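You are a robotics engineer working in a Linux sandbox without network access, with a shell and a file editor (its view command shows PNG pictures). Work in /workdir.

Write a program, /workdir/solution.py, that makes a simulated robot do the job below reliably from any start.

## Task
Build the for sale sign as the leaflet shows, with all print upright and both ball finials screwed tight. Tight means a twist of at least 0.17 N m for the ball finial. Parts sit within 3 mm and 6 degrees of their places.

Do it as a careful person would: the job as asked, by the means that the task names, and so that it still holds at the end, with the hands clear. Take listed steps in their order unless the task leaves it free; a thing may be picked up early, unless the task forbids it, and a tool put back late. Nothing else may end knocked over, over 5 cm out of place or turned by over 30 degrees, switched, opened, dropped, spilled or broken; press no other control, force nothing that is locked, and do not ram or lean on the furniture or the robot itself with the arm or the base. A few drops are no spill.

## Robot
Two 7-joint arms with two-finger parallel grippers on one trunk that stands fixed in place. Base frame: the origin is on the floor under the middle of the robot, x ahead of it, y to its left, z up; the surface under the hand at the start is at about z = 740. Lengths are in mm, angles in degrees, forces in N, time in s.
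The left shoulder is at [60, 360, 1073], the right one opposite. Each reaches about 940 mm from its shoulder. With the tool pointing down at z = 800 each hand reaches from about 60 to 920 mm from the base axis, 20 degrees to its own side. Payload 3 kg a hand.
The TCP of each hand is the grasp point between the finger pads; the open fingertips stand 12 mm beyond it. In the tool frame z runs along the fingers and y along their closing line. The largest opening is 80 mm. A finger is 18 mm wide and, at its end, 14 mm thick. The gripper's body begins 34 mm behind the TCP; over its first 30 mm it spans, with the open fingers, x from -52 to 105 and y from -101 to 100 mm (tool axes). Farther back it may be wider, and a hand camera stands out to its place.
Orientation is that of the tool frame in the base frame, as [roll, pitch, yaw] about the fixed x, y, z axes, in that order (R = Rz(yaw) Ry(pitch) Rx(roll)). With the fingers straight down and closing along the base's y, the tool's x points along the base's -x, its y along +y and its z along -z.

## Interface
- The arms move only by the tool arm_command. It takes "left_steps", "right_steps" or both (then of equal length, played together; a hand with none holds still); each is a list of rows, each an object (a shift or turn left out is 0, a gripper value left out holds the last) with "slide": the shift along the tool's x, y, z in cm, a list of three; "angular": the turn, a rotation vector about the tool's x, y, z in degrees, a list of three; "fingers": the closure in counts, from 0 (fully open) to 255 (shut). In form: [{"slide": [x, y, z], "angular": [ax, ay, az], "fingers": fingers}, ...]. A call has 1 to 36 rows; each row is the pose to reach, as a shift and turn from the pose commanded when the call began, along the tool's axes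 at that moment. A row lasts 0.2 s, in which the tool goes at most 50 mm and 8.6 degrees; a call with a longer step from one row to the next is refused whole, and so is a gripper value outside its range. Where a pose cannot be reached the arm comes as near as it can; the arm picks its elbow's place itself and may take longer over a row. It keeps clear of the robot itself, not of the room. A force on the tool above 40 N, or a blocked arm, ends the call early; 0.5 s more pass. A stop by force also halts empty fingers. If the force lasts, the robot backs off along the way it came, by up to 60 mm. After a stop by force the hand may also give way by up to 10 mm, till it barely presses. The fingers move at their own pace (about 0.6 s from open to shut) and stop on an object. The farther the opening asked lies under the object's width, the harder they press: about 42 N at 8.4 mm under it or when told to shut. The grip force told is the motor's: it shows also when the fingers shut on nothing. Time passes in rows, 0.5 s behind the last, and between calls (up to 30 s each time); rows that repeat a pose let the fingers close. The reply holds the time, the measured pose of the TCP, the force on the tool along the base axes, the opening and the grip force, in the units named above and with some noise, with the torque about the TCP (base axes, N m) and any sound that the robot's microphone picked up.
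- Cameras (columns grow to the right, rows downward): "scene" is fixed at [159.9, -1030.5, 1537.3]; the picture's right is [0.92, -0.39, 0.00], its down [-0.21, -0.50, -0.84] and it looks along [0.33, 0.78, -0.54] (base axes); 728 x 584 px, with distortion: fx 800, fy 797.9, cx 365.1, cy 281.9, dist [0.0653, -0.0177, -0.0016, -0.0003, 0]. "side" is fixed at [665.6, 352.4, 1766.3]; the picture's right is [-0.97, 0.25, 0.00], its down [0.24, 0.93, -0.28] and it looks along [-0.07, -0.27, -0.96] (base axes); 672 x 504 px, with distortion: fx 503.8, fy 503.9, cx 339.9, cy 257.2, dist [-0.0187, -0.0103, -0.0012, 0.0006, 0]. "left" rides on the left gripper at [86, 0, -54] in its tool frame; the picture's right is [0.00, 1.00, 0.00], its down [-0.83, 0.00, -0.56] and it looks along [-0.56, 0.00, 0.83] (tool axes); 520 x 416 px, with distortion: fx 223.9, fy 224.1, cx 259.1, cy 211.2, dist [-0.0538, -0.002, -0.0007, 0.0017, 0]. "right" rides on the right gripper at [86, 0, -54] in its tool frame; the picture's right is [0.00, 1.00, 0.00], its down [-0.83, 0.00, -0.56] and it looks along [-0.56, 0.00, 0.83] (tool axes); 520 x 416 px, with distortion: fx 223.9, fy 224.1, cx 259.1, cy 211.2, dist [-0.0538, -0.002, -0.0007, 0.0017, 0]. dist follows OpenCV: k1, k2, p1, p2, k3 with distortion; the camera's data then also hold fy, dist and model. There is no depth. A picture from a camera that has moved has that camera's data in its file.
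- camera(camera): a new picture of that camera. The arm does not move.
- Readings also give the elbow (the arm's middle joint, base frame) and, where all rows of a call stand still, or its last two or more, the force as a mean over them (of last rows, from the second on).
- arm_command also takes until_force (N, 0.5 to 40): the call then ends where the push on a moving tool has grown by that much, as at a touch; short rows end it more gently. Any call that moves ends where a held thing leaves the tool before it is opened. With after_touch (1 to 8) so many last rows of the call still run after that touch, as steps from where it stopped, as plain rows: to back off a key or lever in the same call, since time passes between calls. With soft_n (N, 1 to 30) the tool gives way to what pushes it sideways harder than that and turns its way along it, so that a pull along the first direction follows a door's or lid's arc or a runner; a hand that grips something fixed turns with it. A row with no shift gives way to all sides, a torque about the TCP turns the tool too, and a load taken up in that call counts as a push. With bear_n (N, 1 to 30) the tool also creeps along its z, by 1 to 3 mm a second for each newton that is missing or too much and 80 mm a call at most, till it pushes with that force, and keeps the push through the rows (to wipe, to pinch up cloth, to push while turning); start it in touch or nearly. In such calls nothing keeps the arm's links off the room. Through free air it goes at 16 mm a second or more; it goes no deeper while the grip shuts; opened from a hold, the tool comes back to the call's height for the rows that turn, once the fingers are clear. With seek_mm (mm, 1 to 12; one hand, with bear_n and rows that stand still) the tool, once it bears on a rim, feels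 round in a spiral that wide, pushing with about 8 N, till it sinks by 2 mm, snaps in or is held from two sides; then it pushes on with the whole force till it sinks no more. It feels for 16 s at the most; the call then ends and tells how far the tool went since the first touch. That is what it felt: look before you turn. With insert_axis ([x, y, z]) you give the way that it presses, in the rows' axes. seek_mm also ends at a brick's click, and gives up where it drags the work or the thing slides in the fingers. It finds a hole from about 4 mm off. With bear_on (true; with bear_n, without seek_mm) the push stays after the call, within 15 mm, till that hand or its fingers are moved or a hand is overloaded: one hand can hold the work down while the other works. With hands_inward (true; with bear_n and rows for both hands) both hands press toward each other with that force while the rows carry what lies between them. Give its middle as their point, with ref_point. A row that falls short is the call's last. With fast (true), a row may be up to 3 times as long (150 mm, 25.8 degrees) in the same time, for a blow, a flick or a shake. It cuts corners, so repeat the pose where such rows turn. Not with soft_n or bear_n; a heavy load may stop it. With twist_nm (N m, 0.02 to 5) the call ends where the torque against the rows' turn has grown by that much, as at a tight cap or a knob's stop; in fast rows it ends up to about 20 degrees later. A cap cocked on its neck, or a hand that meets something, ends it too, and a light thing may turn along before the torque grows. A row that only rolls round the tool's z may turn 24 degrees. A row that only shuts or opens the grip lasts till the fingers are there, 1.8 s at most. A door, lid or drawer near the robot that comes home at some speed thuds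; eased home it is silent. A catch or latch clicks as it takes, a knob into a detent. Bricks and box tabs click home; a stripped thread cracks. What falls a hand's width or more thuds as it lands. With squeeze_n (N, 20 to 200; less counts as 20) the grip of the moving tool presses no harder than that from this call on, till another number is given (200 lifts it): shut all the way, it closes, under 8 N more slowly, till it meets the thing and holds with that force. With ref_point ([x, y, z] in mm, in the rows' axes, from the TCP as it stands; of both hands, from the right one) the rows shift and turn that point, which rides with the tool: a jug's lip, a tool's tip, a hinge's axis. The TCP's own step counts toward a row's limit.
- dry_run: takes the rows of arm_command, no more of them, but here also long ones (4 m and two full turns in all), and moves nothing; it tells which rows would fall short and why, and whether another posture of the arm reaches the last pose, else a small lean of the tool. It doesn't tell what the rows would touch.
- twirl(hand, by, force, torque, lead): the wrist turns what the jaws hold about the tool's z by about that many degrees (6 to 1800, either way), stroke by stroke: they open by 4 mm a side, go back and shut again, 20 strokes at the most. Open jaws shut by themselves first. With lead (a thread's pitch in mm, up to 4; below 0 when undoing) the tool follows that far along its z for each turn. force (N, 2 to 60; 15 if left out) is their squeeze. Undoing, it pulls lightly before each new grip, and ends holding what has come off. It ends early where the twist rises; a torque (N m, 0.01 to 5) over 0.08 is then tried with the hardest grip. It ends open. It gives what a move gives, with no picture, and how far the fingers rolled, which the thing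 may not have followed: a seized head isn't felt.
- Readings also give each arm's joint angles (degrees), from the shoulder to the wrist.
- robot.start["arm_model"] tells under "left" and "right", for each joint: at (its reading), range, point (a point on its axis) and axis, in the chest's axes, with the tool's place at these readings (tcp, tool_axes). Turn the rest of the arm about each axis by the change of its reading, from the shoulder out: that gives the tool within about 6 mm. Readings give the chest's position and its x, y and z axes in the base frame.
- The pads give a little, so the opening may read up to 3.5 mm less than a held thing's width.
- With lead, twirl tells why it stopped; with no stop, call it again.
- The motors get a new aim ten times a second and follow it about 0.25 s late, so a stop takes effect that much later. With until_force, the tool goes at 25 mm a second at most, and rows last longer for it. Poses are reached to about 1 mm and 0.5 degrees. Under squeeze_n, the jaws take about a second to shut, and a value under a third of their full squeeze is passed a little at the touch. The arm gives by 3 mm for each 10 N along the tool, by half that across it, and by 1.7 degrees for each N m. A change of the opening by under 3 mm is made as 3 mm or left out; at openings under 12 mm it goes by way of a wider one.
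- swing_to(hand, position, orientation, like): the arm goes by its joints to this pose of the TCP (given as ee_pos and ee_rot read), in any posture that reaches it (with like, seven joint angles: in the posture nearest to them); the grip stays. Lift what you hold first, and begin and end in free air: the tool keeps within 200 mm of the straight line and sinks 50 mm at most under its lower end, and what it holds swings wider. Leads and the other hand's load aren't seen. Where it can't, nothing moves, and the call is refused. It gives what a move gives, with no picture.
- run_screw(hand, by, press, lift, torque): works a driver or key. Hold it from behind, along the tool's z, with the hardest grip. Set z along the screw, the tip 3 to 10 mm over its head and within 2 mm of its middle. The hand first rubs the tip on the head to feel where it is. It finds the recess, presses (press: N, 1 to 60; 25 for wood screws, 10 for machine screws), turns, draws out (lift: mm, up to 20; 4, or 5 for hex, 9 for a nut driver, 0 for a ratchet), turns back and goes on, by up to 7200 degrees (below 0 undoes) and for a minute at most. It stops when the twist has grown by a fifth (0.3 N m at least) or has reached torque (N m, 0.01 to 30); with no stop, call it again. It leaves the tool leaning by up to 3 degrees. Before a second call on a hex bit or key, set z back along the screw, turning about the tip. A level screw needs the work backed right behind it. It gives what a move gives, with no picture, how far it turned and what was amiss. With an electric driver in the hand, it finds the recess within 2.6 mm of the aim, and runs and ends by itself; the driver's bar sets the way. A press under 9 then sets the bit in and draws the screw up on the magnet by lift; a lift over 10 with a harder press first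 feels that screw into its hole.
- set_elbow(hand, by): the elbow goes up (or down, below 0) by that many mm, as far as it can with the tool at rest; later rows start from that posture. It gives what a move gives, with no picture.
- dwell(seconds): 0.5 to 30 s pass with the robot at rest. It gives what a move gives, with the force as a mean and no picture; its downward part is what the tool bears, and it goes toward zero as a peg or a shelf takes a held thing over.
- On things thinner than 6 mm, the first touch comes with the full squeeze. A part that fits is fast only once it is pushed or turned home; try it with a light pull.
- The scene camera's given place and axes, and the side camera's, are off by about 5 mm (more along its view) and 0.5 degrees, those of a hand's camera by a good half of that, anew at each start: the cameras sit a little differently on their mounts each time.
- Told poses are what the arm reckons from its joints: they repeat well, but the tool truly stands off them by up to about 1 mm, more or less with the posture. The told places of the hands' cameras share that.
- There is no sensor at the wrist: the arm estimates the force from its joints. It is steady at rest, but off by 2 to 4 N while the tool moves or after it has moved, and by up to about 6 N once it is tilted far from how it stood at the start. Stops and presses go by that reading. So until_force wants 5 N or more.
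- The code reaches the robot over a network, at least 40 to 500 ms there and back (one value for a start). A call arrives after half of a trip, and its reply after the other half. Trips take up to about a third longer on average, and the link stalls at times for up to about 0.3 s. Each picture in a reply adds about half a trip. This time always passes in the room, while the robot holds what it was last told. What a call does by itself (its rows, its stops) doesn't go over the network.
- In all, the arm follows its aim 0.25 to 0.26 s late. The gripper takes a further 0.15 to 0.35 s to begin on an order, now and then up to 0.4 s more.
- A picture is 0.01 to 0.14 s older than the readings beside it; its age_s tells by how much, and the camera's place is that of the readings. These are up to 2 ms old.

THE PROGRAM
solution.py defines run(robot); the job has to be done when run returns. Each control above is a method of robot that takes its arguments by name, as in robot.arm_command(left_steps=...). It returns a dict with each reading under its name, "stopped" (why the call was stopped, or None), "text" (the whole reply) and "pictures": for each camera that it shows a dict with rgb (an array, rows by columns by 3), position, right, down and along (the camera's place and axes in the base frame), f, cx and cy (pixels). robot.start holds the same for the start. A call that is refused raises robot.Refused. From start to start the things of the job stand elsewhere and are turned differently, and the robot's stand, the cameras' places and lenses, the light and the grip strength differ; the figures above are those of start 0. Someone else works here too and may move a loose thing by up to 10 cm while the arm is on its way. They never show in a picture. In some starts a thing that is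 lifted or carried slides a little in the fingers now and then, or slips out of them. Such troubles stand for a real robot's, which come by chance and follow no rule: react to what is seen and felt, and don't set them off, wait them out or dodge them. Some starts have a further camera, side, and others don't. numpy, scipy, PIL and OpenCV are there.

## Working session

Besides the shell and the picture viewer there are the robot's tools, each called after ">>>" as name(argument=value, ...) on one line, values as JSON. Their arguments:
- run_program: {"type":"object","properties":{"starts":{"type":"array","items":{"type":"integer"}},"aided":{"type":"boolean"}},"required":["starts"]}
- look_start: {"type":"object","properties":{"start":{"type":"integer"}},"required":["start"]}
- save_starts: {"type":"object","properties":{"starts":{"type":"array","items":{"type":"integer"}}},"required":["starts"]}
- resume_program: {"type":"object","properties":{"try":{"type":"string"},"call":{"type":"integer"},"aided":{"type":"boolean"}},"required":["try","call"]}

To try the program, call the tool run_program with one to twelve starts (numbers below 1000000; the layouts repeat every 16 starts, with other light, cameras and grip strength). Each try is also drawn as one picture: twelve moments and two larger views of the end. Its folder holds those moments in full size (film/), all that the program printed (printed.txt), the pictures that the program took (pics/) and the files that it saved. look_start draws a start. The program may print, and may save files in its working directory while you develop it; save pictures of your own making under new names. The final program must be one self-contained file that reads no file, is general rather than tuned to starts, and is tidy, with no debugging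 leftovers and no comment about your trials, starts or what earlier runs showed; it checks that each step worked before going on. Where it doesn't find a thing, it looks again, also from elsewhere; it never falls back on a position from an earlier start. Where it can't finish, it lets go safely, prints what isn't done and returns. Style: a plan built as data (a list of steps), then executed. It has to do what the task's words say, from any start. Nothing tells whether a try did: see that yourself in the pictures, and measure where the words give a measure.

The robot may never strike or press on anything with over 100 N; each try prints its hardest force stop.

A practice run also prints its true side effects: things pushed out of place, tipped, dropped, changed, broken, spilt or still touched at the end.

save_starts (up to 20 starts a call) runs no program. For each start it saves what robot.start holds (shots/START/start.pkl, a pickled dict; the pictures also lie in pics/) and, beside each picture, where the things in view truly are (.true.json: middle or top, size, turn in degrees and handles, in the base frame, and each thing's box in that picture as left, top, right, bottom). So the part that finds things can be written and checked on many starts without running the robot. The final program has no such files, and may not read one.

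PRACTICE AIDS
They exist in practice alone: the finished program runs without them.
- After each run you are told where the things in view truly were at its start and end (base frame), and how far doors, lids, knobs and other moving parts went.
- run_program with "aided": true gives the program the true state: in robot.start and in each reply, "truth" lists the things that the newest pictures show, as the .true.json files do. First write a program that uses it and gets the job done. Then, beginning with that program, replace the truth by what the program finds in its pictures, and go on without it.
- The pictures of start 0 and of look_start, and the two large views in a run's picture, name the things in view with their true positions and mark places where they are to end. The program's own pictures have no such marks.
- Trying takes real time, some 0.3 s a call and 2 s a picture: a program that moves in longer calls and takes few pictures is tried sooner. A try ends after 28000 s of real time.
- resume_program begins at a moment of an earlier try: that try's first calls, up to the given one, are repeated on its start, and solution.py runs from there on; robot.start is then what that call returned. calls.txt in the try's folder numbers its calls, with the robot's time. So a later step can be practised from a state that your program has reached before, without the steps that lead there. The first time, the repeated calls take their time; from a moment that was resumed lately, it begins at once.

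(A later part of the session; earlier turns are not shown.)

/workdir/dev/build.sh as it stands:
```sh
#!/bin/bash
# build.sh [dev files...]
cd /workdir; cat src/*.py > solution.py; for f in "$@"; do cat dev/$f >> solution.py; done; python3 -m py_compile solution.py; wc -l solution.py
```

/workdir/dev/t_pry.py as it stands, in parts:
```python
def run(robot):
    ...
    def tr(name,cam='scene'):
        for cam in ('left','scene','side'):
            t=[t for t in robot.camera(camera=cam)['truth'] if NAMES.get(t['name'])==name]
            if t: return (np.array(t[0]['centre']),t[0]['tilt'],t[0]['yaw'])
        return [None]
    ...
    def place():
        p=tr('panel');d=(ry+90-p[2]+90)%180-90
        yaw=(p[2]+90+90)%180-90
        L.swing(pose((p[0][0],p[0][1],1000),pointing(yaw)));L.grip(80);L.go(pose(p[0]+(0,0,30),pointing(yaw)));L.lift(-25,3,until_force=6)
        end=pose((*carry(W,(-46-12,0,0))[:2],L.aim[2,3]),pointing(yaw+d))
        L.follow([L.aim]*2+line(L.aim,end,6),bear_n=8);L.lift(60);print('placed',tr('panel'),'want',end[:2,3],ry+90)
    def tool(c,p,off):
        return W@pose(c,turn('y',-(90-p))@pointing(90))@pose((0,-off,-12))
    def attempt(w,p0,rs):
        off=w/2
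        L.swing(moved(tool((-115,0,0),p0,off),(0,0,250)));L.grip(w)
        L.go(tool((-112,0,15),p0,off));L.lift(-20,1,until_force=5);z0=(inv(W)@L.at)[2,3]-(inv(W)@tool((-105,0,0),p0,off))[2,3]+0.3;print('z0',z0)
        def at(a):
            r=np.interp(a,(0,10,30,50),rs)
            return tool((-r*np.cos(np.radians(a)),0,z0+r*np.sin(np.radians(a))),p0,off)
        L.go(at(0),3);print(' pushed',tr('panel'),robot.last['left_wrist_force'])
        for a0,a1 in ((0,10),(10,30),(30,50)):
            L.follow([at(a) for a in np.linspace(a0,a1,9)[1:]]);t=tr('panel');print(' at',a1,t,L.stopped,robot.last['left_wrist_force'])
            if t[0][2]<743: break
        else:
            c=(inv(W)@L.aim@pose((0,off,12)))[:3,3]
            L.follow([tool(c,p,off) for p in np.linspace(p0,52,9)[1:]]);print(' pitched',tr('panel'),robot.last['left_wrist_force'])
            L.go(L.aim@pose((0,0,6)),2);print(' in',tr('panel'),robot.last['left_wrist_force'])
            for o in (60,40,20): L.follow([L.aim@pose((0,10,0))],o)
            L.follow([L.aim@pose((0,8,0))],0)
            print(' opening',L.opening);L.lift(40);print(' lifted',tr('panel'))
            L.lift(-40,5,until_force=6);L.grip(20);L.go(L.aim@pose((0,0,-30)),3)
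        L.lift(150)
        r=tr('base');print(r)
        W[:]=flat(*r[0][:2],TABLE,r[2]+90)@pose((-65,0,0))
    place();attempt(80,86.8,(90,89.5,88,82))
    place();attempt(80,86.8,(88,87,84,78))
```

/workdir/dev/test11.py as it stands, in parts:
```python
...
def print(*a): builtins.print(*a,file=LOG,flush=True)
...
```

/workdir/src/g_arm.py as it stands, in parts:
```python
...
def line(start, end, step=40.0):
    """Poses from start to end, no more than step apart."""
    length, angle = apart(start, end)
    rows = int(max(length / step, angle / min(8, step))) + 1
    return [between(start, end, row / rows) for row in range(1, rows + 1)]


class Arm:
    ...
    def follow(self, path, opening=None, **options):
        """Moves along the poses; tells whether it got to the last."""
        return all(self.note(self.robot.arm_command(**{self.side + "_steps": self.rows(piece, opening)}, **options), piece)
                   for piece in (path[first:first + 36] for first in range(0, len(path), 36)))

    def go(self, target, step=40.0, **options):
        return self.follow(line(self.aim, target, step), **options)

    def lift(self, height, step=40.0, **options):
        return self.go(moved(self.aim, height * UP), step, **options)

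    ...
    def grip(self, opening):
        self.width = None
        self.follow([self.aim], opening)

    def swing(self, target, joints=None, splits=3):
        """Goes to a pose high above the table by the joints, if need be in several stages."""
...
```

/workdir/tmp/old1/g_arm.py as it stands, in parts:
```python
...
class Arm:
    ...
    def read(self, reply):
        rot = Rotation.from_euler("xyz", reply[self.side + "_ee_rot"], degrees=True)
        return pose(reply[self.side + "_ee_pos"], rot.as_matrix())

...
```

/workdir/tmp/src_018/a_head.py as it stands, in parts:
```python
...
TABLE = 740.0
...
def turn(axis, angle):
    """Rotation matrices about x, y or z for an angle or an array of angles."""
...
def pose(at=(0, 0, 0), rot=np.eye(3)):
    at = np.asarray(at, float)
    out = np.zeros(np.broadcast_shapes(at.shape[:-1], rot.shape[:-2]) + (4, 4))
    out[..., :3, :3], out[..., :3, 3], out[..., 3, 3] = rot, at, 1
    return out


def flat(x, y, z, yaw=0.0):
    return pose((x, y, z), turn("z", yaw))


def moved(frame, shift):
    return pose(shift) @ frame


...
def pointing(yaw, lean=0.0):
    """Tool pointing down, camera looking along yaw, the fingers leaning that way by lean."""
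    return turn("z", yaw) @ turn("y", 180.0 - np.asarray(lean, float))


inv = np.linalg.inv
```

>>> resume_program(try="runs/027_start0", call=79, aided=true)

```text
start 0: the program ran to its end; ended at 239 s after 46 calls; force stops 0; side effects: none; picture: runs/040_start0/film.png
truly, at the start (base frame, mm): sign base middle [638.0, -2.0, 827.0], turned -90.0 degrees; phone strip middle [718.0, 334.0, 762.0], turned -91.0 degrees; for sale panel middle [778.0, 333.0, 792.0], turned -91.0 degrees; open house plate middle [658.0, 335.0, 765.0], turned -91.0 degrees; green feature tile middle [597.0, 276.0, 769.0], turned -91.0 degrees; teal feature tile middle [599.0, 396.0, 769.0], turned -91.0 degrees; orange feature tile middle [598.0, 336.0, 769.0], turned -91.0 degrees; grooved post middle [776.0, -229.0, 816.0], turned -94.0 degrees; grooved post middle [768.0, -348.0, 816.0], turned -94.0 degrees; top rail middle [509.0, 93.0, 747.0], turned -81.0 degrees; card holder middle [777.0, -77.0, 757.0], turned 16.0 degrees; business card pack middle [642.0, -411.0, 765.0], turned -8.0 degrees; desk pen middle [772.0, -288.0, 806.0], turned -94.0 degrees; ball finial middle [499.0, -233.0, 752.0], turned 46.0 degrees; ball finial middle [765.0, -173.0, 752.0], turned 178.0 degrees; slotted panel holder middle [688.0, 335.0, 750.0], turned -91.0 degrees
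truly, at the end (base frame, mm): sign base middle [654.0, -2.0, 827.0], turned -90.0 degrees; phone strip middle [718.0, 334.0, 762.0], turned -91.0 degrees; for sale panel middle [539.0, -2.0, 742.0], turned -90.0 degrees; open house plate middle [658.0, 335.0, 765.0], turned -91.0 degrees; green feature tile middle [597.0, 276.0, 769.0], turned -91.0 degrees; teal feature tile middle [599.0, 396.0, 769.0], turned -91.0 degrees; orange feature tile middle [598.0, 336.0, 769.0], turned -91.0 degrees; grooved post middle [776.0, -229.0, 816.0], turned -94.0 degrees; grooved post middle [768.0, -348.0, 816.0], turned -94.0 degrees; top rail middle [350.0, 35.0, 747.0], turned -70.0 degrees; card holder middle [777.0, -77.0, 757.0], turned 16.0 degrees; business card pack middle [642.0, -411.0, 765.0], turned -8.0 degrees; desk pen middle [772.0, -288.0, 806.0], turned -94.0 degrees; ball finial middle [464.0, -236.0, 752.0], turned 125.0 degrees; ball finial middle [765.0, -173.0, 752.0], turned 178.0 degrees; fan blade middle [530.0, -538.0, 766.0], turned 90.0 degrees
rack (array([688., 335.]), 0, -91) panel (array([472., 278., 742.]), 90, -62.0)
placed (array([515.,  -2., 742.]), 90, -90.0) want [515.  -2.] 90
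z0 1.3858506300896807
 pushed (array([526.,  -3., 742.]), 90, -90.0) [-12.5, 1.5, 3.6]
 at 10 (array([530.,  -3., 742.]), 90, -90.0) None [-8.5, -0.5, -5.9]
(array([644.,  -2., 827.]), 0, -90.0)
placed (array([522.,  -2., 742.]), 90, -90.0) want [521.  -2.] 90
z0 1.3858506300896807
 pushed (array([533.,  -2., 742.]), 90, -90.0) [-16.8, 4.2, 6.7]
 at 10 (array([539.,  -2., 742.]), 90, -90.0) None [-9.1, 1.0, -4.6]
(array([654.,  -2., 827.]), 0, -90.0)
```

```bash
cd /workdir && python3 - <<'E'
s=open('dev/t_pry.py').read()
s=s.replace("for o in (60,40,20)","for o in (40,20)")
s=s[:s.index("    place();attempt")]+'''    place();attempt(60,86,(90,89.5,88,82))
    place();attempt(60,86,(89,88,84,78))
'''
open('dev/t_pry.py','w').write(s)
E
dev/build.sh hook.py t_pry.py
```

```text
2614 solution.py
```

>>> resume_program(try="runs/027_start0", call=79, aided=true)

```text
start 0: the program ran to its end; ended at 288 s after 78 calls; force stops 2, the hardest at 40 N; side effects: none; picture: runs/041_start0/film.png
truly, at the start (base frame, mm): sign base middle [638.0, -2.0, 827.0], turned -90.0 degrees; phone strip middle [718.0, 334.0, 762.0], turned -91.0 degrees; for sale panel middle [778.0, 333.0, 792.0], turned -91.0 degrees; open house plate middle [658.0, 335.0, 765.0], turned -91.0 degrees; green feature tile middle [597.0, 276.0, 769.0], turned -91.0 degrees; teal feature tile middle [599.0, 396.0, 769.0], turned -91.0 degrees; orange feature tile middle [598.0, 336.0, 769.0], turned -91.0 degrees; grooved post middle [776.0, -229.0, 816.0], turned -94.0 degrees; grooved post middle [768.0, -348.0, 816.0], turned -94.0 degrees; top rail middle [509.0, 93.0, 747.0], turned -81.0 degrees; card holder middle [777.0, -77.0, 757.0], turned 16.0 degrees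; business card pack middle [642.0, -411.0, 765.0], turned -8.0 degrees; desk pen middle [772.0, -288.0, 806.0], turned -94.0 degrees; ball finial middle [499.0, -233.0, 752.0], turned 46.0 degrees; ball finial middle [765.0, -173.0, 752.0], turned 178.0 degrees; slotted panel holder middle [688.0, 335.0, 750.0], turned -91.0 degrees
truly, at the end (base frame, mm): sign base middle [677.0, -2.0, 827.0], turned -89.0 degrees; phone strip middle [718.0, 334.0, 762.0], turned -91.0 degrees; for sale panel middle [565.0, -3.0, 742.0], turned -89.0 degrees; open house plate middle [658.0, 335.0, 765.0], turned -91.0 degrees; green feature tile middle [597.0, 276.0, 769.0], turned -91.0 degrees; teal feature tile middle [599.0, 396.0, 769.0], turned -91.0 degrees; orange feature tile middle [598.0, 336.0, 769.0], turned -91.0 degrees; grooved post middle [776.0, -229.0, 816.0], turned -94.0 degrees; grooved post middle [768.0, -348.0, 816.0], turned -94.0 degrees; top rail middle [348.0, 34.0, 747.0], turned -78.0 degrees; card holder middle [794.0, -77.0, 757.0], turned 16.0 degrees; business card pack middle [642.0, -411.0, 765.0], turned -8.0 degrees; desk pen middle [772.0, -288.0, 806.0], turned -94.0 degrees; ball finial middle [464.0, -236.0, 752.0], turned 125.0 degrees; ball finial middle [765.0, -173.0, 752.0], turned 178.0 degrees; fan blade middle [530.0, -538.0, 766.0], turned 90.0 degrees
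rack (array([688., 335.]), 0, -91) panel (array([472., 278., 742.]), 90, -62.0)
placed (array([515.,  -2., 742.]), 90, -90.0) want [515.  -2.] 90
z0 1.4365371845583923
 pushed (array([527.,  -2., 742.]), 90, -90.0) [-8.2, 0.7, 1.0]
 at 10 (array([527.,  -2., 750.]), 80, -90.0) None [-8.6, 0.9, -0.3]
 at 30 (array([532.,  -2., 765.]), 60, -90.0) None [-13.7, 0.8, 5.2]
 at 50 (array([547.,  -3., 776.]), 39, -89.0) None [-19.4, 1.4, 22.0]
 pitched (array([547.,  -3., 776.]), 41, -89.0) [-14.6, -3.0, 19.8]
 in (array([536.,  -3., 742.]), 90, -89.0) [0.9, -0.5, 0.4]
 opening 0.0
 lifted (array([536.,  -3., 742.]), 90, -89.0)
(array([649.,  -2., 827.]), 0, -89.0)
placed (array([527.,  -3., 742.]), 90, -90.0) want [526.   -4.1] 90
z0 1.5365371845583013
 pushed (array([538.,  -2., 742.]), 90, -89.0) [-7.9, 0.4, 2.7]
 at 10 (array([538.,  -2., 749.]), 81, -89.0) None [-10.0, 1.6, 0.8]
 at 30 (array([547.,  -4., 765.]), 60, -89.0) None [-19.0, -1.2, 8.8]
 at 50 (array([565.,  -3., 774.]), 44, -89.0) None [-19.9, -0.4, 19.5]
 pitched (array([565.,  -3., 773.]), 45, -89.0) [-18.0, -2.5, 19.0]
 in (array([572.,  -2., 771.]), 50, -89.0) [-17.6, -1.4, 16.0]
 opening 0.0
 lifted (array([565.,  -3., 742.]), 90, -89.0)
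(array([677.,  -2., 827.]), 0, -89.0)
```

```bash
cd /workdir && python3 - <<'E'
s=open('dev/t_pry.py').read()
s=s[:s.index("    def tool")]+'''    def tool(r,a,p,lean,z0=0):
        return W@pose((-r*np.cos(np.radians(a)),0,z0+r*np.sin(np.radians(a))),turn('y',-(90-p))@pointing(90)@turn('y',-lean))@pose((0,-30,-12))
    def attempt(keys):
        L.swing(moved(tool(115,0,86,0),(0,0,250)));L.grip(60)
        L.go(tool(112,0,86,0,15));L.lift(-20,1,until_force=5);z0=(L.at-tool(112,0,86,0))[2,3]+0.3;print('z0',z0)
        L.go(tool(*keys[0],z0),3);print(' pushed',tr('panel'),robot.last['left_wrist_force'])
        for k0,k1 in zip(keys,keys[1:]):
            L.follow([tool(*k,z0) for k in np.linspace(k0,k1,9)[1:]]);t=tr('panel');print(' at',k1,t,L.stopped,robot.last['left_wrist_force'])
            if t[0][2]<743: break
        else:
            L.grip(0)
            print(' opening',L.opening,L.at[:3,3],tr('panel'));L.lift(40);print(' lifted',tr('panel'))
            L.lift(-40,5,until_force=6);L.grip(30);L.go(moved(L.aim,(-60,0,10)),5)
        L.lift(150)
        r=tr('base');print(r)
        W[:]=flat(*r[0][:2],TABLE,r[2]+90)@pose((-65,0,0))
    place();attempt([(90,0,86,0),(89.5,8,86,0),(89.5,20,86,35),(89,36,60,35),(80,38,60,35)])
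    place();attempt([(90,0,86,0),(89.5,8,86,0),(89.5,16,86,35),(89,30,55,35),(81,33,55,0)])
'''
open('dev/t_pry.py','w').write(s)
E
dev/build.sh hook.py t_pry.py
```

```text
2606 solution.py
```

>>> resume_program(try="runs/027_start0", call=79, aided=true)

```text
start 0: the program crashed; ended at 266 s after 62 calls; force stops 0; side effects: sg panel is still touched; picture: runs/042_start0/film.png
truly, at the start (base frame, mm): sign base middle [638.0, -2.0, 827.0], turned -90.0 degrees; phone strip middle [718.0, 334.0, 762.0], turned -91.0 degrees; for sale panel middle [778.0, 333.0, 792.0], turned -91.0 degrees; open house plate middle [658.0, 335.0, 765.0], turned -91.0 degrees; green feature tile middle [597.0, 276.0, 769.0], turned -91.0 degrees; teal feature tile middle [599.0, 396.0, 769.0], turned -91.0 degrees; orange feature tile middle [598.0, 336.0, 769.0], turned -91.0 degrees; grooved post middle [776.0, -229.0, 816.0], turned -94.0 degrees; grooved post middle [768.0, -348.0, 816.0], turned -94.0 degrees; top rail middle [509.0, 93.0, 747.0], turned -81.0 degrees; card holder middle [777.0, -77.0, 757.0], turned 16.0 degrees; business card pack middle [642.0, -411.0, 765.0], turned -8.0 degrees; desk pen middle [772.0, -288.0, 806.0], turned -94.0 degrees; ball finial middle [499.0, -233.0, 752.0], turned 46.0 degrees; ball finial middle [765.0, -173.0, 752.0], turned 178.0 degrees; slotted panel holder middle [688.0, 335.0, 750.0], turned -91.0 degrees
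truly, at the end (base frame, mm): sign base middle [663.0, -1.0, 827.0], turned -89.0 degrees; phone strip middle [718.0, 334.0, 762.0], turned -91.0 degrees; for sale panel middle [556.0, -3.0, 761.0], turned -89.0 degrees; open house plate middle [658.0, 335.0, 765.0], turned -91.0 degrees; green feature tile middle [597.0, 276.0, 769.0], turned -91.0 degrees; teal feature tile middle [599.0, 396.0, 769.0], turned -91.0 degrees; orange feature tile middle [598.0, 336.0, 769.0], turned -91.0 degrees; grooved post middle [776.0, -229.0, 816.0], turned -94.0 degrees; grooved post middle [768.0, -348.0, 816.0], turned -94.0 degrees; top rail middle [352.0, 37.0, 747.0], turned -62.0 degrees; card holder middle [782.0, -77.0, 757.0], turned 16.0 degrees; business card pack middle [642.0, -411.0, 765.0], turned -8.0 degrees; desk pen middle [772.0, -288.0, 806.0], turned -94.0 degrees; ball finial middle [464.0, -236.0, 752.0], turned 125.0 degrees; ball finial middle [765.0, -173.0, 752.0], turned 178.0 degrees; fan blade middle [530.0, -538.0, 766.0], turned 90.0 degrees
6, 0) (array([527.,  -2., 748.]), 83, -90.0) None [-7.7, 1.1, -1.6]
 at (89.5, 20, 86, 35) (array([528.,  -2., 755.]), 73, -90.0) None [-14.2, -0.5, 3.1]
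 at (89, 36, 60, 35) (array([537.,  -2., 768.]), 55, -90.0) None [-16.1, -1.3, 10.5]
 at (80, 38, 60, 35) (array([547.,  -1., 766.]), 58, -89.0) None [-21.1, 1.3, 14.9]
 opening 0.0 [534.3  -6.4 812.5] (array([551.,  -2., 742.]), 90, -89.0)
 lifted (array([551.,  -2., 742.]), 90, -89.0)
(array([663.,  -1., 827.]), 0, -89.0)
placed (array([540.,  -3., 742.]), 90, -90.0) want [540.   -3.1] 90
z0 1.4365371845583923
 pushed (array([552.,  -3., 742.]), 90, -89.0) [-4.9, -1.5, 2.6]
 at (89.5, 8, 86, 0) (array([552.,  -3., 748.]), 83, -89.0) None [-5.0, -1.9, 1.1]
 at (89.5, 16, 86, 35) (array([553.,  -3., 752.]), 77, -89.0) None [-12.1, -2.2, 1.9]
 at (89, 30, 55, 35) (array([556.,  -3., 761.]), 65, -89.0) None [-15.9, -2.6, 5.8]
Traceback (most recent call last):
  File "solution.py", line 2606, in run
    place();attempt([(90,0,86,0),(89.5,8,86,0),(89.5,16,86,35),(89,30,55,35),(81,33,55,0)])
            ~~~~~~~^^^^^^^^^^^^^^^^^^^^^^^^^^^^^^^^^^^^^^^^^^^^^^^^^^^^^^^^^^^^^^^^^^^^^^^^
  File "solution.py", line 2596, in attempt
    L.follow([tool(*k,z0) for k in np.linspace(k0,k1,9)[1:]]);t=tr('panel');print(' at',k1,t,L.stopped,robot.last['left_wrist_force'])
    ~~~~~~~~^^^^^^^^^^^^^^^^^^^^^^^^^^^^^^^^^^^^^^^^^^^^^^^^^
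  File "solution.py", line 1793, in follow
    return all(self.note(self.robot.arm_command(**{self.side + "_steps": self.rows(piece, opening)}, **options), piece)
  File "solution.py", line 1793, in <genexpr>
    return all(self.note(self.robot.arm_command(**{self.side + "_steps": self.rows(piece, opening)}, **options), piece)
                         ~~~~~~~~~~~~~~~~~~~~~~^^^^^^^^^^^^^^^^^^^^^^^^^^^^^^^^^^^^^^^^^^^^^^^^^^^^^^^^^^^^^^^^
  File "solution.py", line 2552, in call
    try: r=getattr(s.r,name)(**kw)
           ~~~~~~~~~~~~~~~~~^^^^^^
Refused: row 1 steps farther than a row can; nothing moved
```

```bash
cd /workdir && python3 - <<'E'
s=open('dev/t_pry.py').read()
s=s[:s.index("    def tool")]+'''    def attempt(w,rs,xs):
        def tool(x,z): return W@pose((x-14-w/2,0,z+12),pointing(90))
        L.swing(tool(-115,250));L.grip(w)
        L.go(tool(-112,15));L.lift(-20,1,until_force=5);z0=(inv(W)@L.at)[2,3]-12+0.6
        def at(a):
            r=np.interp(a,(0,20,50,70),rs)
            return tool(-r*np.cos(np.radians(a)),z0+r*np.sin(np.radians(a)))
        L.go(at(0),4)
        for a0,a1 in ((0,15),(15,30),(30,50),(50,70)):
            L.follow([at(a) for a in np.linspace(a0,a1,7)[1:]]);print(' at',a1,tr('panel'),L.stopped,robot.last['left_wrist_force'])
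        for x in xs:
            L.go(tool(x,84),2);print(' x',x,tr('panel'),tr('base')[0])
        L.go(moved(L.aim,(-10,0,0)),2);print(' off',tr('panel'));L.lift(100);robot.dwell(seconds=20);t=tr('panel');print(' later',t)
        if t[0][2]>770:
            L.lift(100);L.go(pose((t[0][0],t[0][1],950),pointing(90)));L.grip(30);L.lift(-130);L.grip(0);L.lift(10);L.go(moved(L.aim,(-40,0,0))@pose(rot=turn('x',15)));L.grip(60);L.lift(100);print(' laid',tr('panel'))
        r=tr('base');print(r)
        W[:]=flat(*r[0][:2],TABLE,r[2]+90)@pose((-65,0,0))
    place();attempt(40,(90,88,80,80),(-14,-8,-6,-4))
    place();attempt(40,(90,89,85,83),(-14,-8,-6,-4,-2))
'''
open('dev/t_pry.py','w').write(s)
E
dev/build.sh hook.py t_pry.py
```

```text
2607 solution.py
```

>>> resume_program(try="runs/027_start0", call=79, aided=true)

```text
start 0: the program ran to its end; ended at 322 s after 91 calls; force stops 2, the hardest at 42 N; side effects: none; picture: runs/043_start0/film.png
truly, at the start (base frame, mm): sign base middle [638.0, -2.0, 827.0], turned -90.0 degrees; phone strip middle [718.0, 334.0, 762.0], turned -91.0 degrees; for sale panel middle [778.0, 333.0, 792.0], turned -91.0 degrees; open house plate middle [658.0, 335.0, 765.0], turned -91.0 degrees; green feature tile middle [597.0, 276.0, 769.0], turned -91.0 degrees; teal feature tile middle [599.0, 396.0, 769.0], turned -91.0 degrees; orange feature tile middle [598.0, 336.0, 769.0], turned -91.0 degrees; grooved post middle [776.0, -229.0, 816.0], turned -94.0 degrees; grooved post middle [768.0, -348.0, 816.0], turned -94.0 degrees; top rail middle [509.0, 93.0, 747.0], turned -81.0 degrees; card holder middle [777.0, -77.0, 757.0], turned 16.0 degrees; business card pack middle [642.0,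 -411.0, 765.0], turned -8.0 degrees; desk pen middle [772.0, -288.0, 806.0], turned -94.0 degrees; ball finial middle [499.0, -233.0, 752.0], turned 46.0 degrees; ball finial middle [765.0, -173.0, 752.0], turned 178.0 degrees; slotted panel holder middle [688.0, 335.0, 750.0], turned -91.0 degrees
truly, at the end (base frame, mm): sign base middle [661.0, -3.0, 827.0], turned -89.0 degrees; phone strip middle [718.0, 334.0, 762.0], turned -91.0 degrees; for sale panel middle [548.0, -5.0, 742.0], turned -89.0 degrees; open house plate middle [658.0, 335.0, 765.0], turned -91.0 degrees; green feature tile middle [597.0, 276.0, 769.0], turned -91.0 degrees; teal feature tile middle [599.0, 396.0, 769.0], turned -91.0 degrees; orange feature tile middle [598.0, 336.0, 769.0], turned -91.0 degrees; grooved post middle [776.0, -229.0, 816.0], turned -94.0 degrees; grooved post middle [768.0, -348.0, 816.0], turned -94.0 degrees; top rail middle [349.0, 30.0, 747.0], turned -88.0 degrees; card holder middle [778.0, -77.0, 757.0], turned 16.0 degrees; business card pack middle [642.0, -411.0, 765.0], turned -8.0 degrees; desk pen middle [772.0, -288.0, 806.0], turned -94.0 degrees; ball finial middle [464.0, -236.0, 752.0], turned 125.0 degrees; ball finial middle [765.0, -173.0, 752.0], turned 178.0 degrees; fan blade middle [530.0, -538.0, 766.0], turned 90.0 degrees
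rack (array([688., 335.]), 0, -91) panel (array([472., 278., 742.]), 90, -62.0)
placed (array([515.,  -2., 742.]), 90, -90.0) want [515.  -2.] 90
 at 15 (array([528.,  -2., 753.]), 76, -90.0) None [-10.7, 1.2, 1.5]
 at 30 (array([532.,  -2., 765.]), 61, -90.0) None [-18.4, 3.8, 9.4]
 at 50 (array([552.,  -4., 775.]), 41, -89.0) None [-24.5, 1.4, 23.9]
 at 70 (array([571.,  -4., 781.]), 28, -89.0) None [-18.5, -1.1, 30.0]
 x -14 (array([578.,  -4., 784.]), 19, -89.0) [659.  -3. 827.]
 x -8 (array([581.,  -4., 785.]), 14, -89.0) [659.  -3. 827.]
 x -6 (array([542.,  -4., 742.]), 90, -89.0) [659.  -3. 827.]
 x -4 (array([542.,  -4., 742.]), 90, -89.0) [659.  -3. 827.]
 off (array([542.,  -4., 742.]), 90, -89.0)
 later (array([542.,  -4., 742.]), 90, -89.0)
(array([659.,  -3., 827.]), 0, -89.0)
placed (array([537.,  -5., 742.]), 90, -90.0) want [536.   -5.1] 90
 at 15 (array([549.,  -4., 753.]), 76, -89.0) None [-8.3, 0.6, 0.5]
 at 30 (array([554.,  -4., 765.]), 60, -89.0) None [-14.1, 2.4, 5.3]
 at 50 (array([565.,  -5., 777.]), 38, -89.0) None [-16.6, 3.7, 17.0]
 at 70 (array([548.,  -5., 742.]), 90, -89.0) stopped in row 3 (left hand): the force on the tool passed its limit at 41 N (the readings are from after the stop); the commanded pose is now the measured one [-1.2, -0.1, 0.4]
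 x -14 (array([548.,  -5., 742.]), 90, -89.0) [661.  -3. 827.]
 x -8 (array([548.,  -5., 742.]), 90, -89.0) [661.  -3. 827.]
 x -6 (array([548.,  -5., 742.]), 90, -89.0) [661.  -3. 827.]
 x -4 (array([548.,  -5., 742.]), 90, -89.0) [661.  -3. 827.]
 x -2 (array([548.,  -5., 742.]), 90, -89.0) [661.  -3. 827.]
 off (array([548.,  -5., 742.]), 90, -89.0)
 later (array([548.,  -5., 742.]), 90, -89.0)
(array([661.,  -3., 827.]), 0, -89.0)
```

```bash
cd /workdir && python3 - <<'E'
s=open('dev/t_pry.py').read()
s=s[:s.index("    def attempt")]+'''    def attempt(w,r,over):
        def tool(x,z): return W@pose((x-14-w/2,0,z+12),pointing(90))
        L.swing(tool(-115,250));L.grip(w)
        L.go(tool(-112,15));L.lift(-20,1,until_force=5);z0=(inv(W)@L.at)[2,3]-12+0.6
        def at(a):
            c,s=np.cos(np.radians(a)),np.sin(np.radians(a))
            return tool(2-r*c-3*s+over*max(0,a-75)/15,z0+(r-1)*s)
        L.follow(line(L.aim,at(0),4)+[at(a) for a in np.linspace(0,90,25)[1:]]);print(' at',tr('panel'),tr('base')[0],L.stopped,robot.last['left_wrist_force'])
        L.lift(8,2);print(' off',tr('panel'));L.lift(100);robot.dwell(seconds=20);t=tr('panel');print(' later',t)
        if t[0][2]>770:
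            L.lift(100);L.go(pose((t[0][0],t[0][1],950),pointing(90)));L.grip(30);L.lift(-130);L.grip(0);L.lift(10);L.go(moved(L.aim,(-40,0,0))@pose(rot=turn('x',15)));L.grip(60);L.lift(100);print(' laid',tr('panel'))
        r=tr('base');print(r)
        W[:]=flat(*r[0][:2],TABLE,r[2]+90)@pose((-65,0,0))
    place();attempt(40,90,1.5)
    place();attempt(40,90,3)
    place();attempt(0,90,1.5)
'''
open('dev/t_pry.py','w').write(s)
E
dev/build.sh hook.py t_pry.py
```

```text
2604 solution.py
```

>>> resume_program(try="runs/027_start0", call=79, aided=true)

```text
start 0: the program ran to its end; ended at 358 s after 73 calls; force stops 0; side effects: none; picture: runs/044_start0/film.png
truly, at the start (base frame, mm): sign base middle [638.0, -2.0, 827.0], turned -90.0 degrees; phone strip middle [718.0, 334.0, 762.0], turned -91.0 degrees; for sale panel middle [778.0, 333.0, 792.0], turned -91.0 degrees; open house plate middle [658.0, 335.0, 765.0], turned -91.0 degrees; green feature tile middle [597.0, 276.0, 769.0], turned -91.0 degrees; teal feature tile middle [599.0, 396.0, 769.0], turned -91.0 degrees; orange feature tile middle [598.0, 336.0, 769.0], turned -91.0 degrees; grooved post middle [776.0, -229.0, 816.0], turned -94.0 degrees; grooved post middle [768.0, -348.0, 816.0], turned -94.0 degrees; top rail middle [509.0, 93.0, 747.0], turned -81.0 degrees; card holder middle [777.0, -77.0, 757.0], turned 16.0 degrees; business card pack middle [642.0, -411.0, 765.0], turned -8.0 degrees; desk pen middle [772.0, -288.0, 806.0], turned -94.0 degrees; ball finial middle [499.0, -233.0, 752.0], turned 46.0 degrees; ball finial middle [765.0, -173.0, 752.0], turned 178.0 degrees; slotted panel holder middle [688.0, 335.0, 750.0], turned -91.0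 degrees
truly, at the end (base frame, mm): sign base middle [638.0, -2.0, 827.0], turned -89.0 degrees; phone strip middle [718.0, 334.0, 762.0], turned -91.0 degrees; for sale panel middle [540.0, -3.0, 756.0], turned -89.0 degrees; open house plate middle [658.0, 335.0, 765.0], turned -91.0 degrees; green feature tile middle [597.0, 276.0, 769.0], turned -91.0 degrees; teal feature tile middle [599.0, 396.0, 769.0], turned -91.0 degrees; orange feature tile middle [598.0, 336.0, 769.0], turned -91.0 degrees; grooved post middle [776.0, -229.0, 816.0], turned -94.0 degrees; grooved post middle [768.0, -348.0, 816.0], turned -94.0 degrees; top rail middle [348.0, 34.0, 747.0], turned -78.0 degrees; card holder middle [777.0, -77.0, 757.0], turned 16.0 degrees; business card pack middle [642.0, -411.0, 765.0], turned -8.0 degrees; desk pen middle [772.0, -288.0, 806.0], turned -94.0 degrees; ball finial middle [464.0, -236.0, 752.0], turned 125.0 degrees; ball finial middle [765.0, -173.0, 752.0], turned 178.0 degrees; fan blade middle [530.0, -538.0, 766.0], turned 90.0 degrees
rack (array([688., 335.]), 0, -91) panel (array([472., 278., 742.]), 90, -62.0)
placed (array([515.,  -2., 742.]), 90, -89.0) want [515.  -2.] 90
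 at (array([573.,  -2., 786.]), 5, -89.0) [638.  -2. 827.] None [-1.3, 1.0, 5.3]
 off (array([579.,  -2., 766.]), 90, -91.0)
 later (array([579.,  -2., 766.]), 90, -91.0)
(array([638.,  -2., 827.]), 0, -89.0)
placed (array([550.,  -3., 758.]), 70, -89.0) want [515.   -4.1] 90
 at (array([550.,  -3., 758.]), 70, -89.0) [638.  -2. 827.] None [-0.9, -1.1, 1.3]
 off (array([550.,  -3., 758.]), 70, -89.0)
 later (array([550.,  -3., 758.]), 70, -89.0)
(array([638.,  -2., 827.]), 0, -89.0)
placed (array([540.,  -3., 756.]), 72, -89.0) want [515.   -4.1] 90
 at (array([540.,  -3., 756.]), 72, -89.0) [638.  -2. 827.] None [-1.4, -0.9, 1.5]
 off (array([540.,  -3., 756.]), 72, -89.0)
 later (array([540.,  -3., 756.]), 72, -89.0)
(array([638.,  -2., 827.]), 0, -89.0)
```

```bash
cd /workdir && python3 - <<'E'
s=open('dev/t_pry.py').read()
s=s.replace("return tool(2-r*c-3*s+over*max(0,a-75)/15,z0+(r-1)*s)","return tool(over-r*c-4.5*s,z0+(r-0.5)*s)")
s=s[:s.index("    place();attempt")]+'''    place();attempt(40,89,0)
    place();attempt(40,89,-1.5)
    place();attempt(0,89,1.5)
'''
open('dev/t_pry.py','w').write(s)
E
dev/build.sh hook.py t_pry.py
```

```text
2604 solution.py
```

>>> resume_program(try="runs/027_start0", call=79, aided=true)

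```text
start 0: the program ran to its end; ended at 389 s after 103 calls; force stops 0; side effects: none; picture: runs/045_start0/film.png
truly, at the start (base frame, mm): sign base middle [638.0, -2.0, 827.0], turned -90.0 degrees; phone strip middle [718.0, 334.0, 762.0], turned -91.0 degrees; for sale panel middle [778.0, 333.0, 792.0], turned -91.0 degrees; open house plate middle [658.0, 335.0, 765.0], turned -91.0 degrees; green feature tile middle [597.0, 276.0, 769.0], turned -91.0 degrees; teal feature tile middle [599.0, 396.0, 769.0], turned -91.0 degrees; orange feature tile middle [598.0, 336.0, 769.0], turned -91.0 degrees; grooved post middle [776.0, -229.0, 816.0], turned -94.0 degrees; grooved post middle [768.0, -348.0, 816.0], turned -94.0 degrees; top rail middle [509.0, 93.0, 747.0], turned -81.0 degrees; card holder middle [777.0, -77.0, 757.0], turned 16.0 degrees; business card pack middle [642.0, -411.0, 765.0], turned -8.0 degrees; desk pen middle [772.0, -288.0, 806.0], turned -94.0 degrees; ball finial middle [499.0, -233.0, 752.0], turned 46.0 degrees; ball finial middle [765.0, -173.0, 752.0], turned 178.0 degrees; slotted panel holder middle [688.0, 335.0, 750.0], turned -91.0 degrees
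truly, at the end (base frame, mm): sign base middle [638.0, -2.0, 827.0], turned -90.0 degrees; phone strip middle [718.0, 334.0, 762.0], turned -91.0 degrees; for sale panel middle [524.0, -3.0, 742.0], turned -90.0 degrees; open house plate middle [658.0, 335.0, 765.0], turned -91.0 degrees; green feature tile middle [597.0, 276.0, 769.0], turned -91.0 degrees; teal feature tile middle [599.0, 396.0, 769.0], turned -91.0 degrees; orange feature tile middle [598.0, 336.0, 769.0], turned -91.0 degrees; grooved post middle [776.0, -229.0, 816.0], turned -94.0 degrees; grooved post middle [768.0, -348.0, 816.0], turned -94.0 degrees; top rail middle [351.0, 36.0, 747.0], turned -68.0 degrees; card holder middle [777.0, -77.0, 757.0], turned 16.0 degrees; business card pack middle [642.0, -411.0, 765.0], turned -8.0 degrees; desk pen middle [772.0, -288.0, 806.0], turned -94.0 degrees; ball finial middle [464.0, -236.0, 752.0], turned 125.0 degrees; ball finial middle [765.0, -173.0, 752.0], turned 178.0 degrees; fan blade middle [530.0, -538.0, 766.0], turned 90.0 degrees
rack (array([688., 335.]), 0, -91) panel (array([472., 278., 742.]), 90, -62.0)
placed (array([515.,  -2., 742.]), 90, -89.0) want [515.  -2.] 90
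 at (array([571.,  -3., 786.]), 1, -90.0) [638.  -2. 827.] None [-1.8, 0.3, 6.4]
 off (array([570.,  -3., 786.]), 0, -90.0)
 later (array([570.,  -3., 786.]), 0, -90.0)
 laid (array([524.,  -2., 742.]), 90, -89.0)
(array([638.,  -2., 827.]), 0, -90.0)
placed (array([516.,  -2., 742.]), 90, -90.0) want [515.  -2.] 90
 at (array([570.,  -2., 786.]), 1, -90.0) [638.  -2. 827.] None [-3.4, -0.1, 4.1]
 off (array([571.,  -2., 786.]), 0, -90.0)
 later (array([571.,  -2., 786.]), 0, -90.0)
 laid (array([524.,  -4., 742.]), 90, -90.0)
(array([638.,  -2., 827.]), 0, -90.0)
placed (array([515.,  -2., 742.]), 90, -90.0) want [515.  -2.] 90
 at (array([571.,  -2., 786.]), 0, -90.0) [638.  -2. 827.] None [-1.9, -1.9, 5.1]
 off (array([571.,  -2., 786.]), 0, -90.0)
 later (array([571.,  -2., 786.]), 0, -90.0)
 laid (array([524.,  -3., 742.]), 90, -90.0)
(array([638.,  -2., 827.]), 0, -90.0)
```

```bash
cd /workdir && wc src/*.py && cat dev/build.sh && cat src/a_head.py && cat src/g_arm.py
```

```text
   110    390   2825 src/a_head.py
    74    539   3987 src/b_kin.py
   253   1753  12348 src/c_parts.py
   559   3937  31856 src/d_planner.py
   133    857   7072 src/e_views.py
   363   2663  21574 src/f_finding.py
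   248   1887  15440 src/f_scene.py
   135    743   6530 src/g_arm.py
   649   3300  31837 src/h_builder.py
  2524  16069 133469 total
#!/bin/bash
# build.sh [dev files...]
cd /workdir; cat src/*.py > solution.py; for f in "$@"; do cat dev/$f >> solution.py; done; python3 -m py_compile solution.py; wc -l solution.py
"""Builds the for sale sign of the leaflet with two arms and their hand cameras.

Lengths are in mm and angles in degrees. A pose is a 4 x 4 matrix.
"""
import contextlib
import copy
import functools
import itertools
from collections import Counter, namedtuple

import cv2
import numpy as np
from scipy import ndimage
from scipy.spatial.transform import Rotation

UP = np.array([0.0, 0.0, 1.0])
TABLE = 740.0


class Trouble(Exception):
    """A step did not work out."""


class Hitch(Trouble):
    """A way has to be planned anew, though nothing on the table has changed."""


class Lost(Exception):
    """The work cannot go on."""


# ---------------------------------------------------------------- poses

def turn(axis, angle):
    """Rotation matrices about x, y or z for an angle or an array of angles."""
    angle = np.radians(angle)
    k = "xyz".index(axis)
    i, j = (k + 1) % 3, (k + 2) % 3
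    rot = np.zeros(np.shape(angle) + (3, 3))
    rot[..., k, k] = 1
    rot[..., i, i] = rot[..., j, j] = np.cos(angle)
    rot[..., j, i] = np.sin(angle)
    rot[..., i, j] = -np.sin(angle)
    return rot


def pose(at=(0, 0, 0), rot=np.eye(3)):
    at = np.asarray(at, float)
    out = np.zeros(np.broadcast_shapes(at.shape[:-1], rot.shape[:-2]) + (4, 4))
    out[..., :3, :3], out[..., :3, 3], out[..., 3, 3] = rot, at, 1
    return out


def flat(x, y, z, yaw=0.0):
    return pose((x, y, z), turn("z", yaw))


def moved(frame, shift):
    return pose(shift) @ frame


def carry(frame, points):
    return np.asarray(points, float) @ frame[:3, :3].T + frame[:3, 3]


def rotvec(rot):
    return Rotation.from_matrix(rot).as_rotvec(degrees=True)


def spun(vector):
    return Rotation.from_rotvec(vector, degrees=True).as_matrix()


def yaw_of(frame):
    return np.degrees(np.arctan2(frame[1, 0], frame[0, 0]))


def wrapped(angle):
    return (angle + 180.0) % 360.0 - 180.0


def unit(vector):
    return vector / np.maximum(np.linalg.norm(vector, axis=-1, keepdims=True), 1e-9)


def between(a, b, part):
    """The pose that lies this part of the way from a to b."""
    rot = a[:3, :3] @ spun(part * rotvec(a[:3, :3].T @ b[:3, :3]))
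    return pose(a[:3, 3] + part * (b[:3, 3] - a[:3, 3]), rot)


def apart(a, b):
    """Distance and angle between two poses."""
    return np.linalg.norm(a[:3, 3] - b[:3, 3]), np.linalg.norm(rotvec(a[:3, :3].T @ b[:3, :3]))


def alike(poses, other):
    """Which poses are much the same as another."""
    close = np.linalg.norm(poses[..., :3, 3] - other[:3, 3], axis=-1) < 9
    return close & ((poses[..., :3, :3] * other[:3, :3]).sum((-2, -1)) > 2.9)


def pointing(yaw, lean=0.0):
    """Tool pointing down, camera looking along yaw, the fingers leaning that way by lean."""
    return turn("z", yaw) @ turn("y", 180.0 - np.asarray(lean, float))


inv = np.linalg.inv




# ---------------------------------------------------------------- the arms

THREAD = 1.25           # mm a turn


def counts(opening):
    return int(round(255 * (1 - opening / 80)))


def line(start, end, step=40.0):
    """Poses from start to end, no more than step apart."""
    length, angle = apart(start, end)
    rows = int(max(length / step, angle / min(8, step))) + 1
    return [between(start, end, row / rows) for row in range(1, rows + 1)]


class Arm:
    """One arm with its last readings. `aim` is the pose that it was told to hold."""

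    def __init__(self, robot, side):
        self.robot, self.side, self.chain = robot, side, Chain(robot.start, side)
        self.width = None       # of the part in its fingers
        self.note(robot.start)

    def note(self, reply, path=None):
        """Takes in the reply to a move along a path; tells whether the hand got to its end."""
        rot = Rotation.from_euler("xyz", reply[self.side + "_ee_rot"], degrees=True)
        self.at, self.stopped = pose(reply[self.side + "_ee_pos"], rot.as_matrix()), reply["stopped"]
        self.joints, self.opening = np.array(reply[self.side + "_joint angles"]), reply[self.side + "_opening"]
        arrived = bool(path) and not self.stopped and max(apart(path[-1], self.at)) < 4
        if path and "on the row's line" in reply["text"]:
            passed = np.array([at for a, b in zip([self.aim] + path, path) for at in [a] + line(a, b, 0.2)])
            self.aim = passed[np.linalg.norm(passed[:, :3, 3] - self.at[:3, 3], axis=1).argmin()]
        else:
            self.aim = path[-1] if arrived else self.at
        if self.width and ("left the tool" in reply["text"] or not self.pinches(self.width)):
            self.width = None
            raise Trouble(f"the part has slipped out of the {self.side} hand")
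        return arrived

    def pinches(self, width):
        return max(width - 3.6, 1.5) < self.opening < width + 2

    def rows(self, path, opening=None):
        fingers = {} if opening is None else {"fingers": counts(opening)}
        return [{"slide": (step[:3, 3] / 10).round(4).tolist(), "angular": rotvec(step[:3, :3]).round(4).tolist(), **fingers}
                for step in inv(self.aim) @ np.array(path)]

    def follow(self, path, opening=None, **options):
        """Moves along the poses; tells whether it got to the last."""
        return all(self.note(self.robot.arm_command(**{self.side + "_steps": self.rows(piece, opening)}, **options), piece)
                   for piece in (path[first:first + 36] for first in range(0, len(path), 36)))

    def go(self, target, step=40.0, **options):
        return self.follow(line(self.aim, target, step), **options)

    def lift(self, height, step=40.0, **options):
        return self.go(moved(self.aim, height * UP), step, **options)

    def ease_to(self, target):
        """Goes to a pose among the things, gently enough to stop at a touch."""
        if not self.go(target, until_force=14):
            raise Trouble(f"the {self.side} hand is stopped on its way")

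    def land(self, target, run_up=6.0):
        """Comes down on a pose exactly, allowing for what the arm stands off its aim on such a way."""
        aim = target
        for _ in range(3):
            above = moved(aim, run_up * UP)
            if not self.follow(line(self.aim, above, 5) + line(above, aim, 2), until_force=8):
                return
            error = target @ inv(self.at)
            if np.linalg.norm((target - self.at)[:2, 3]) < 0.3 and apart(target, self.at)[1] < 0.2:
                return
            aim = error @ aim

    def seek(self):
        """Feels round for a hole under the held part."""
        rows = self.rows([self.aim] * 2)
        self.note(self.robot.arm_command(**{self.side + "_steps": rows}, bear_n=8, seek_mm=2.5,
                                         insert_axis=(-self.aim[2, :3]).tolist()))

    def twirl(self, by, torque):
        """Screws down what lies between the fingers; tells whether its twist has risen to a torque."""
        reply = self.robot.twirl(hand=self.side, by=by, force=20, torque=torque, lead=THREAD)
        self.note(reply)
        return "rose to the torque" in reply["text"]

    def wring(self, start):
        """Gives a screwed-down part a last brisk stroke from a pose. The pads slip on it before the thread takes harm."""
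        self.go(start, opening=45)
        self.follow([self.aim], 0, squeeze_n=30)
        self.follow([self.aim @ flat(0, 0, 0, angle) for angle in (23, 46, 69, 92)])
        self.follow([self.aim], 45, squeeze_n=200)

    def grip(self, opening):
        self.width = None
        self.follow([self.aim], opening)

    def swing(self, target, joints=None, splits=3):
        """Goes to a pose high above the table by the joints, if need be in several stages."""
        joints = self.chain.solve(target[None])[0][0] if joints is None else joints
        angles = Rotation.from_matrix(target[:3, :3]).as_euler("xyz", degrees=True)
        try:
            return self.note(self.robot.swing_to(hand=self.side, position=target[:3, 3].tolist(),
                                                 orientation=angles.tolist(), like=joints.tolist()), [target])
        except self.robot.Refused:
            half = (self.joints + joints) / 2
            stage = self.chain.frames(half)[3]
            stage[2, 3] = max(stage[2, 3], TRANSIT)
            return splits > 0 and self.swing(stage, half, splits - 1) and self.swing(target, joints, splits - 1)

    def draw_back(self):
        """Goes straight toward its own side for a stretch; tells whether it got anywhere."""
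        start, way = self.at, (np.array(self.own(420, 400, 0)) - self.at[:3, 3]) * (1, 1, 0)
        self.go(moved(self.aim, unit(way) * min(np.linalg.norm(way), 220)))
        return apart(start, self.at)[0] > 20

    def hand(self):
        return self.at @ hand_boxes(self.opening)

    def boxes(self):
        return np.concatenate([self.hand(), link_boxes(self.chain, self.joints)])

    def own(self, x, y, z):
        """A place on this arm's side of the table."""
        return x, y * np.sign(self.chain.shoulder[1]), z


def together(arms, paths, opening=None, **options):
    """Moves both arms at once along paths of equal length; tells whether they got to the ends."""
    reply = arms[0].robot.arm_command(**{arm.side + "_steps": arm.rows(path, opening) for arm, path in zip(arms, paths)}, **options)
    return all([arm.note(reply, path) for arm, path in zip(arms, paths)])
```

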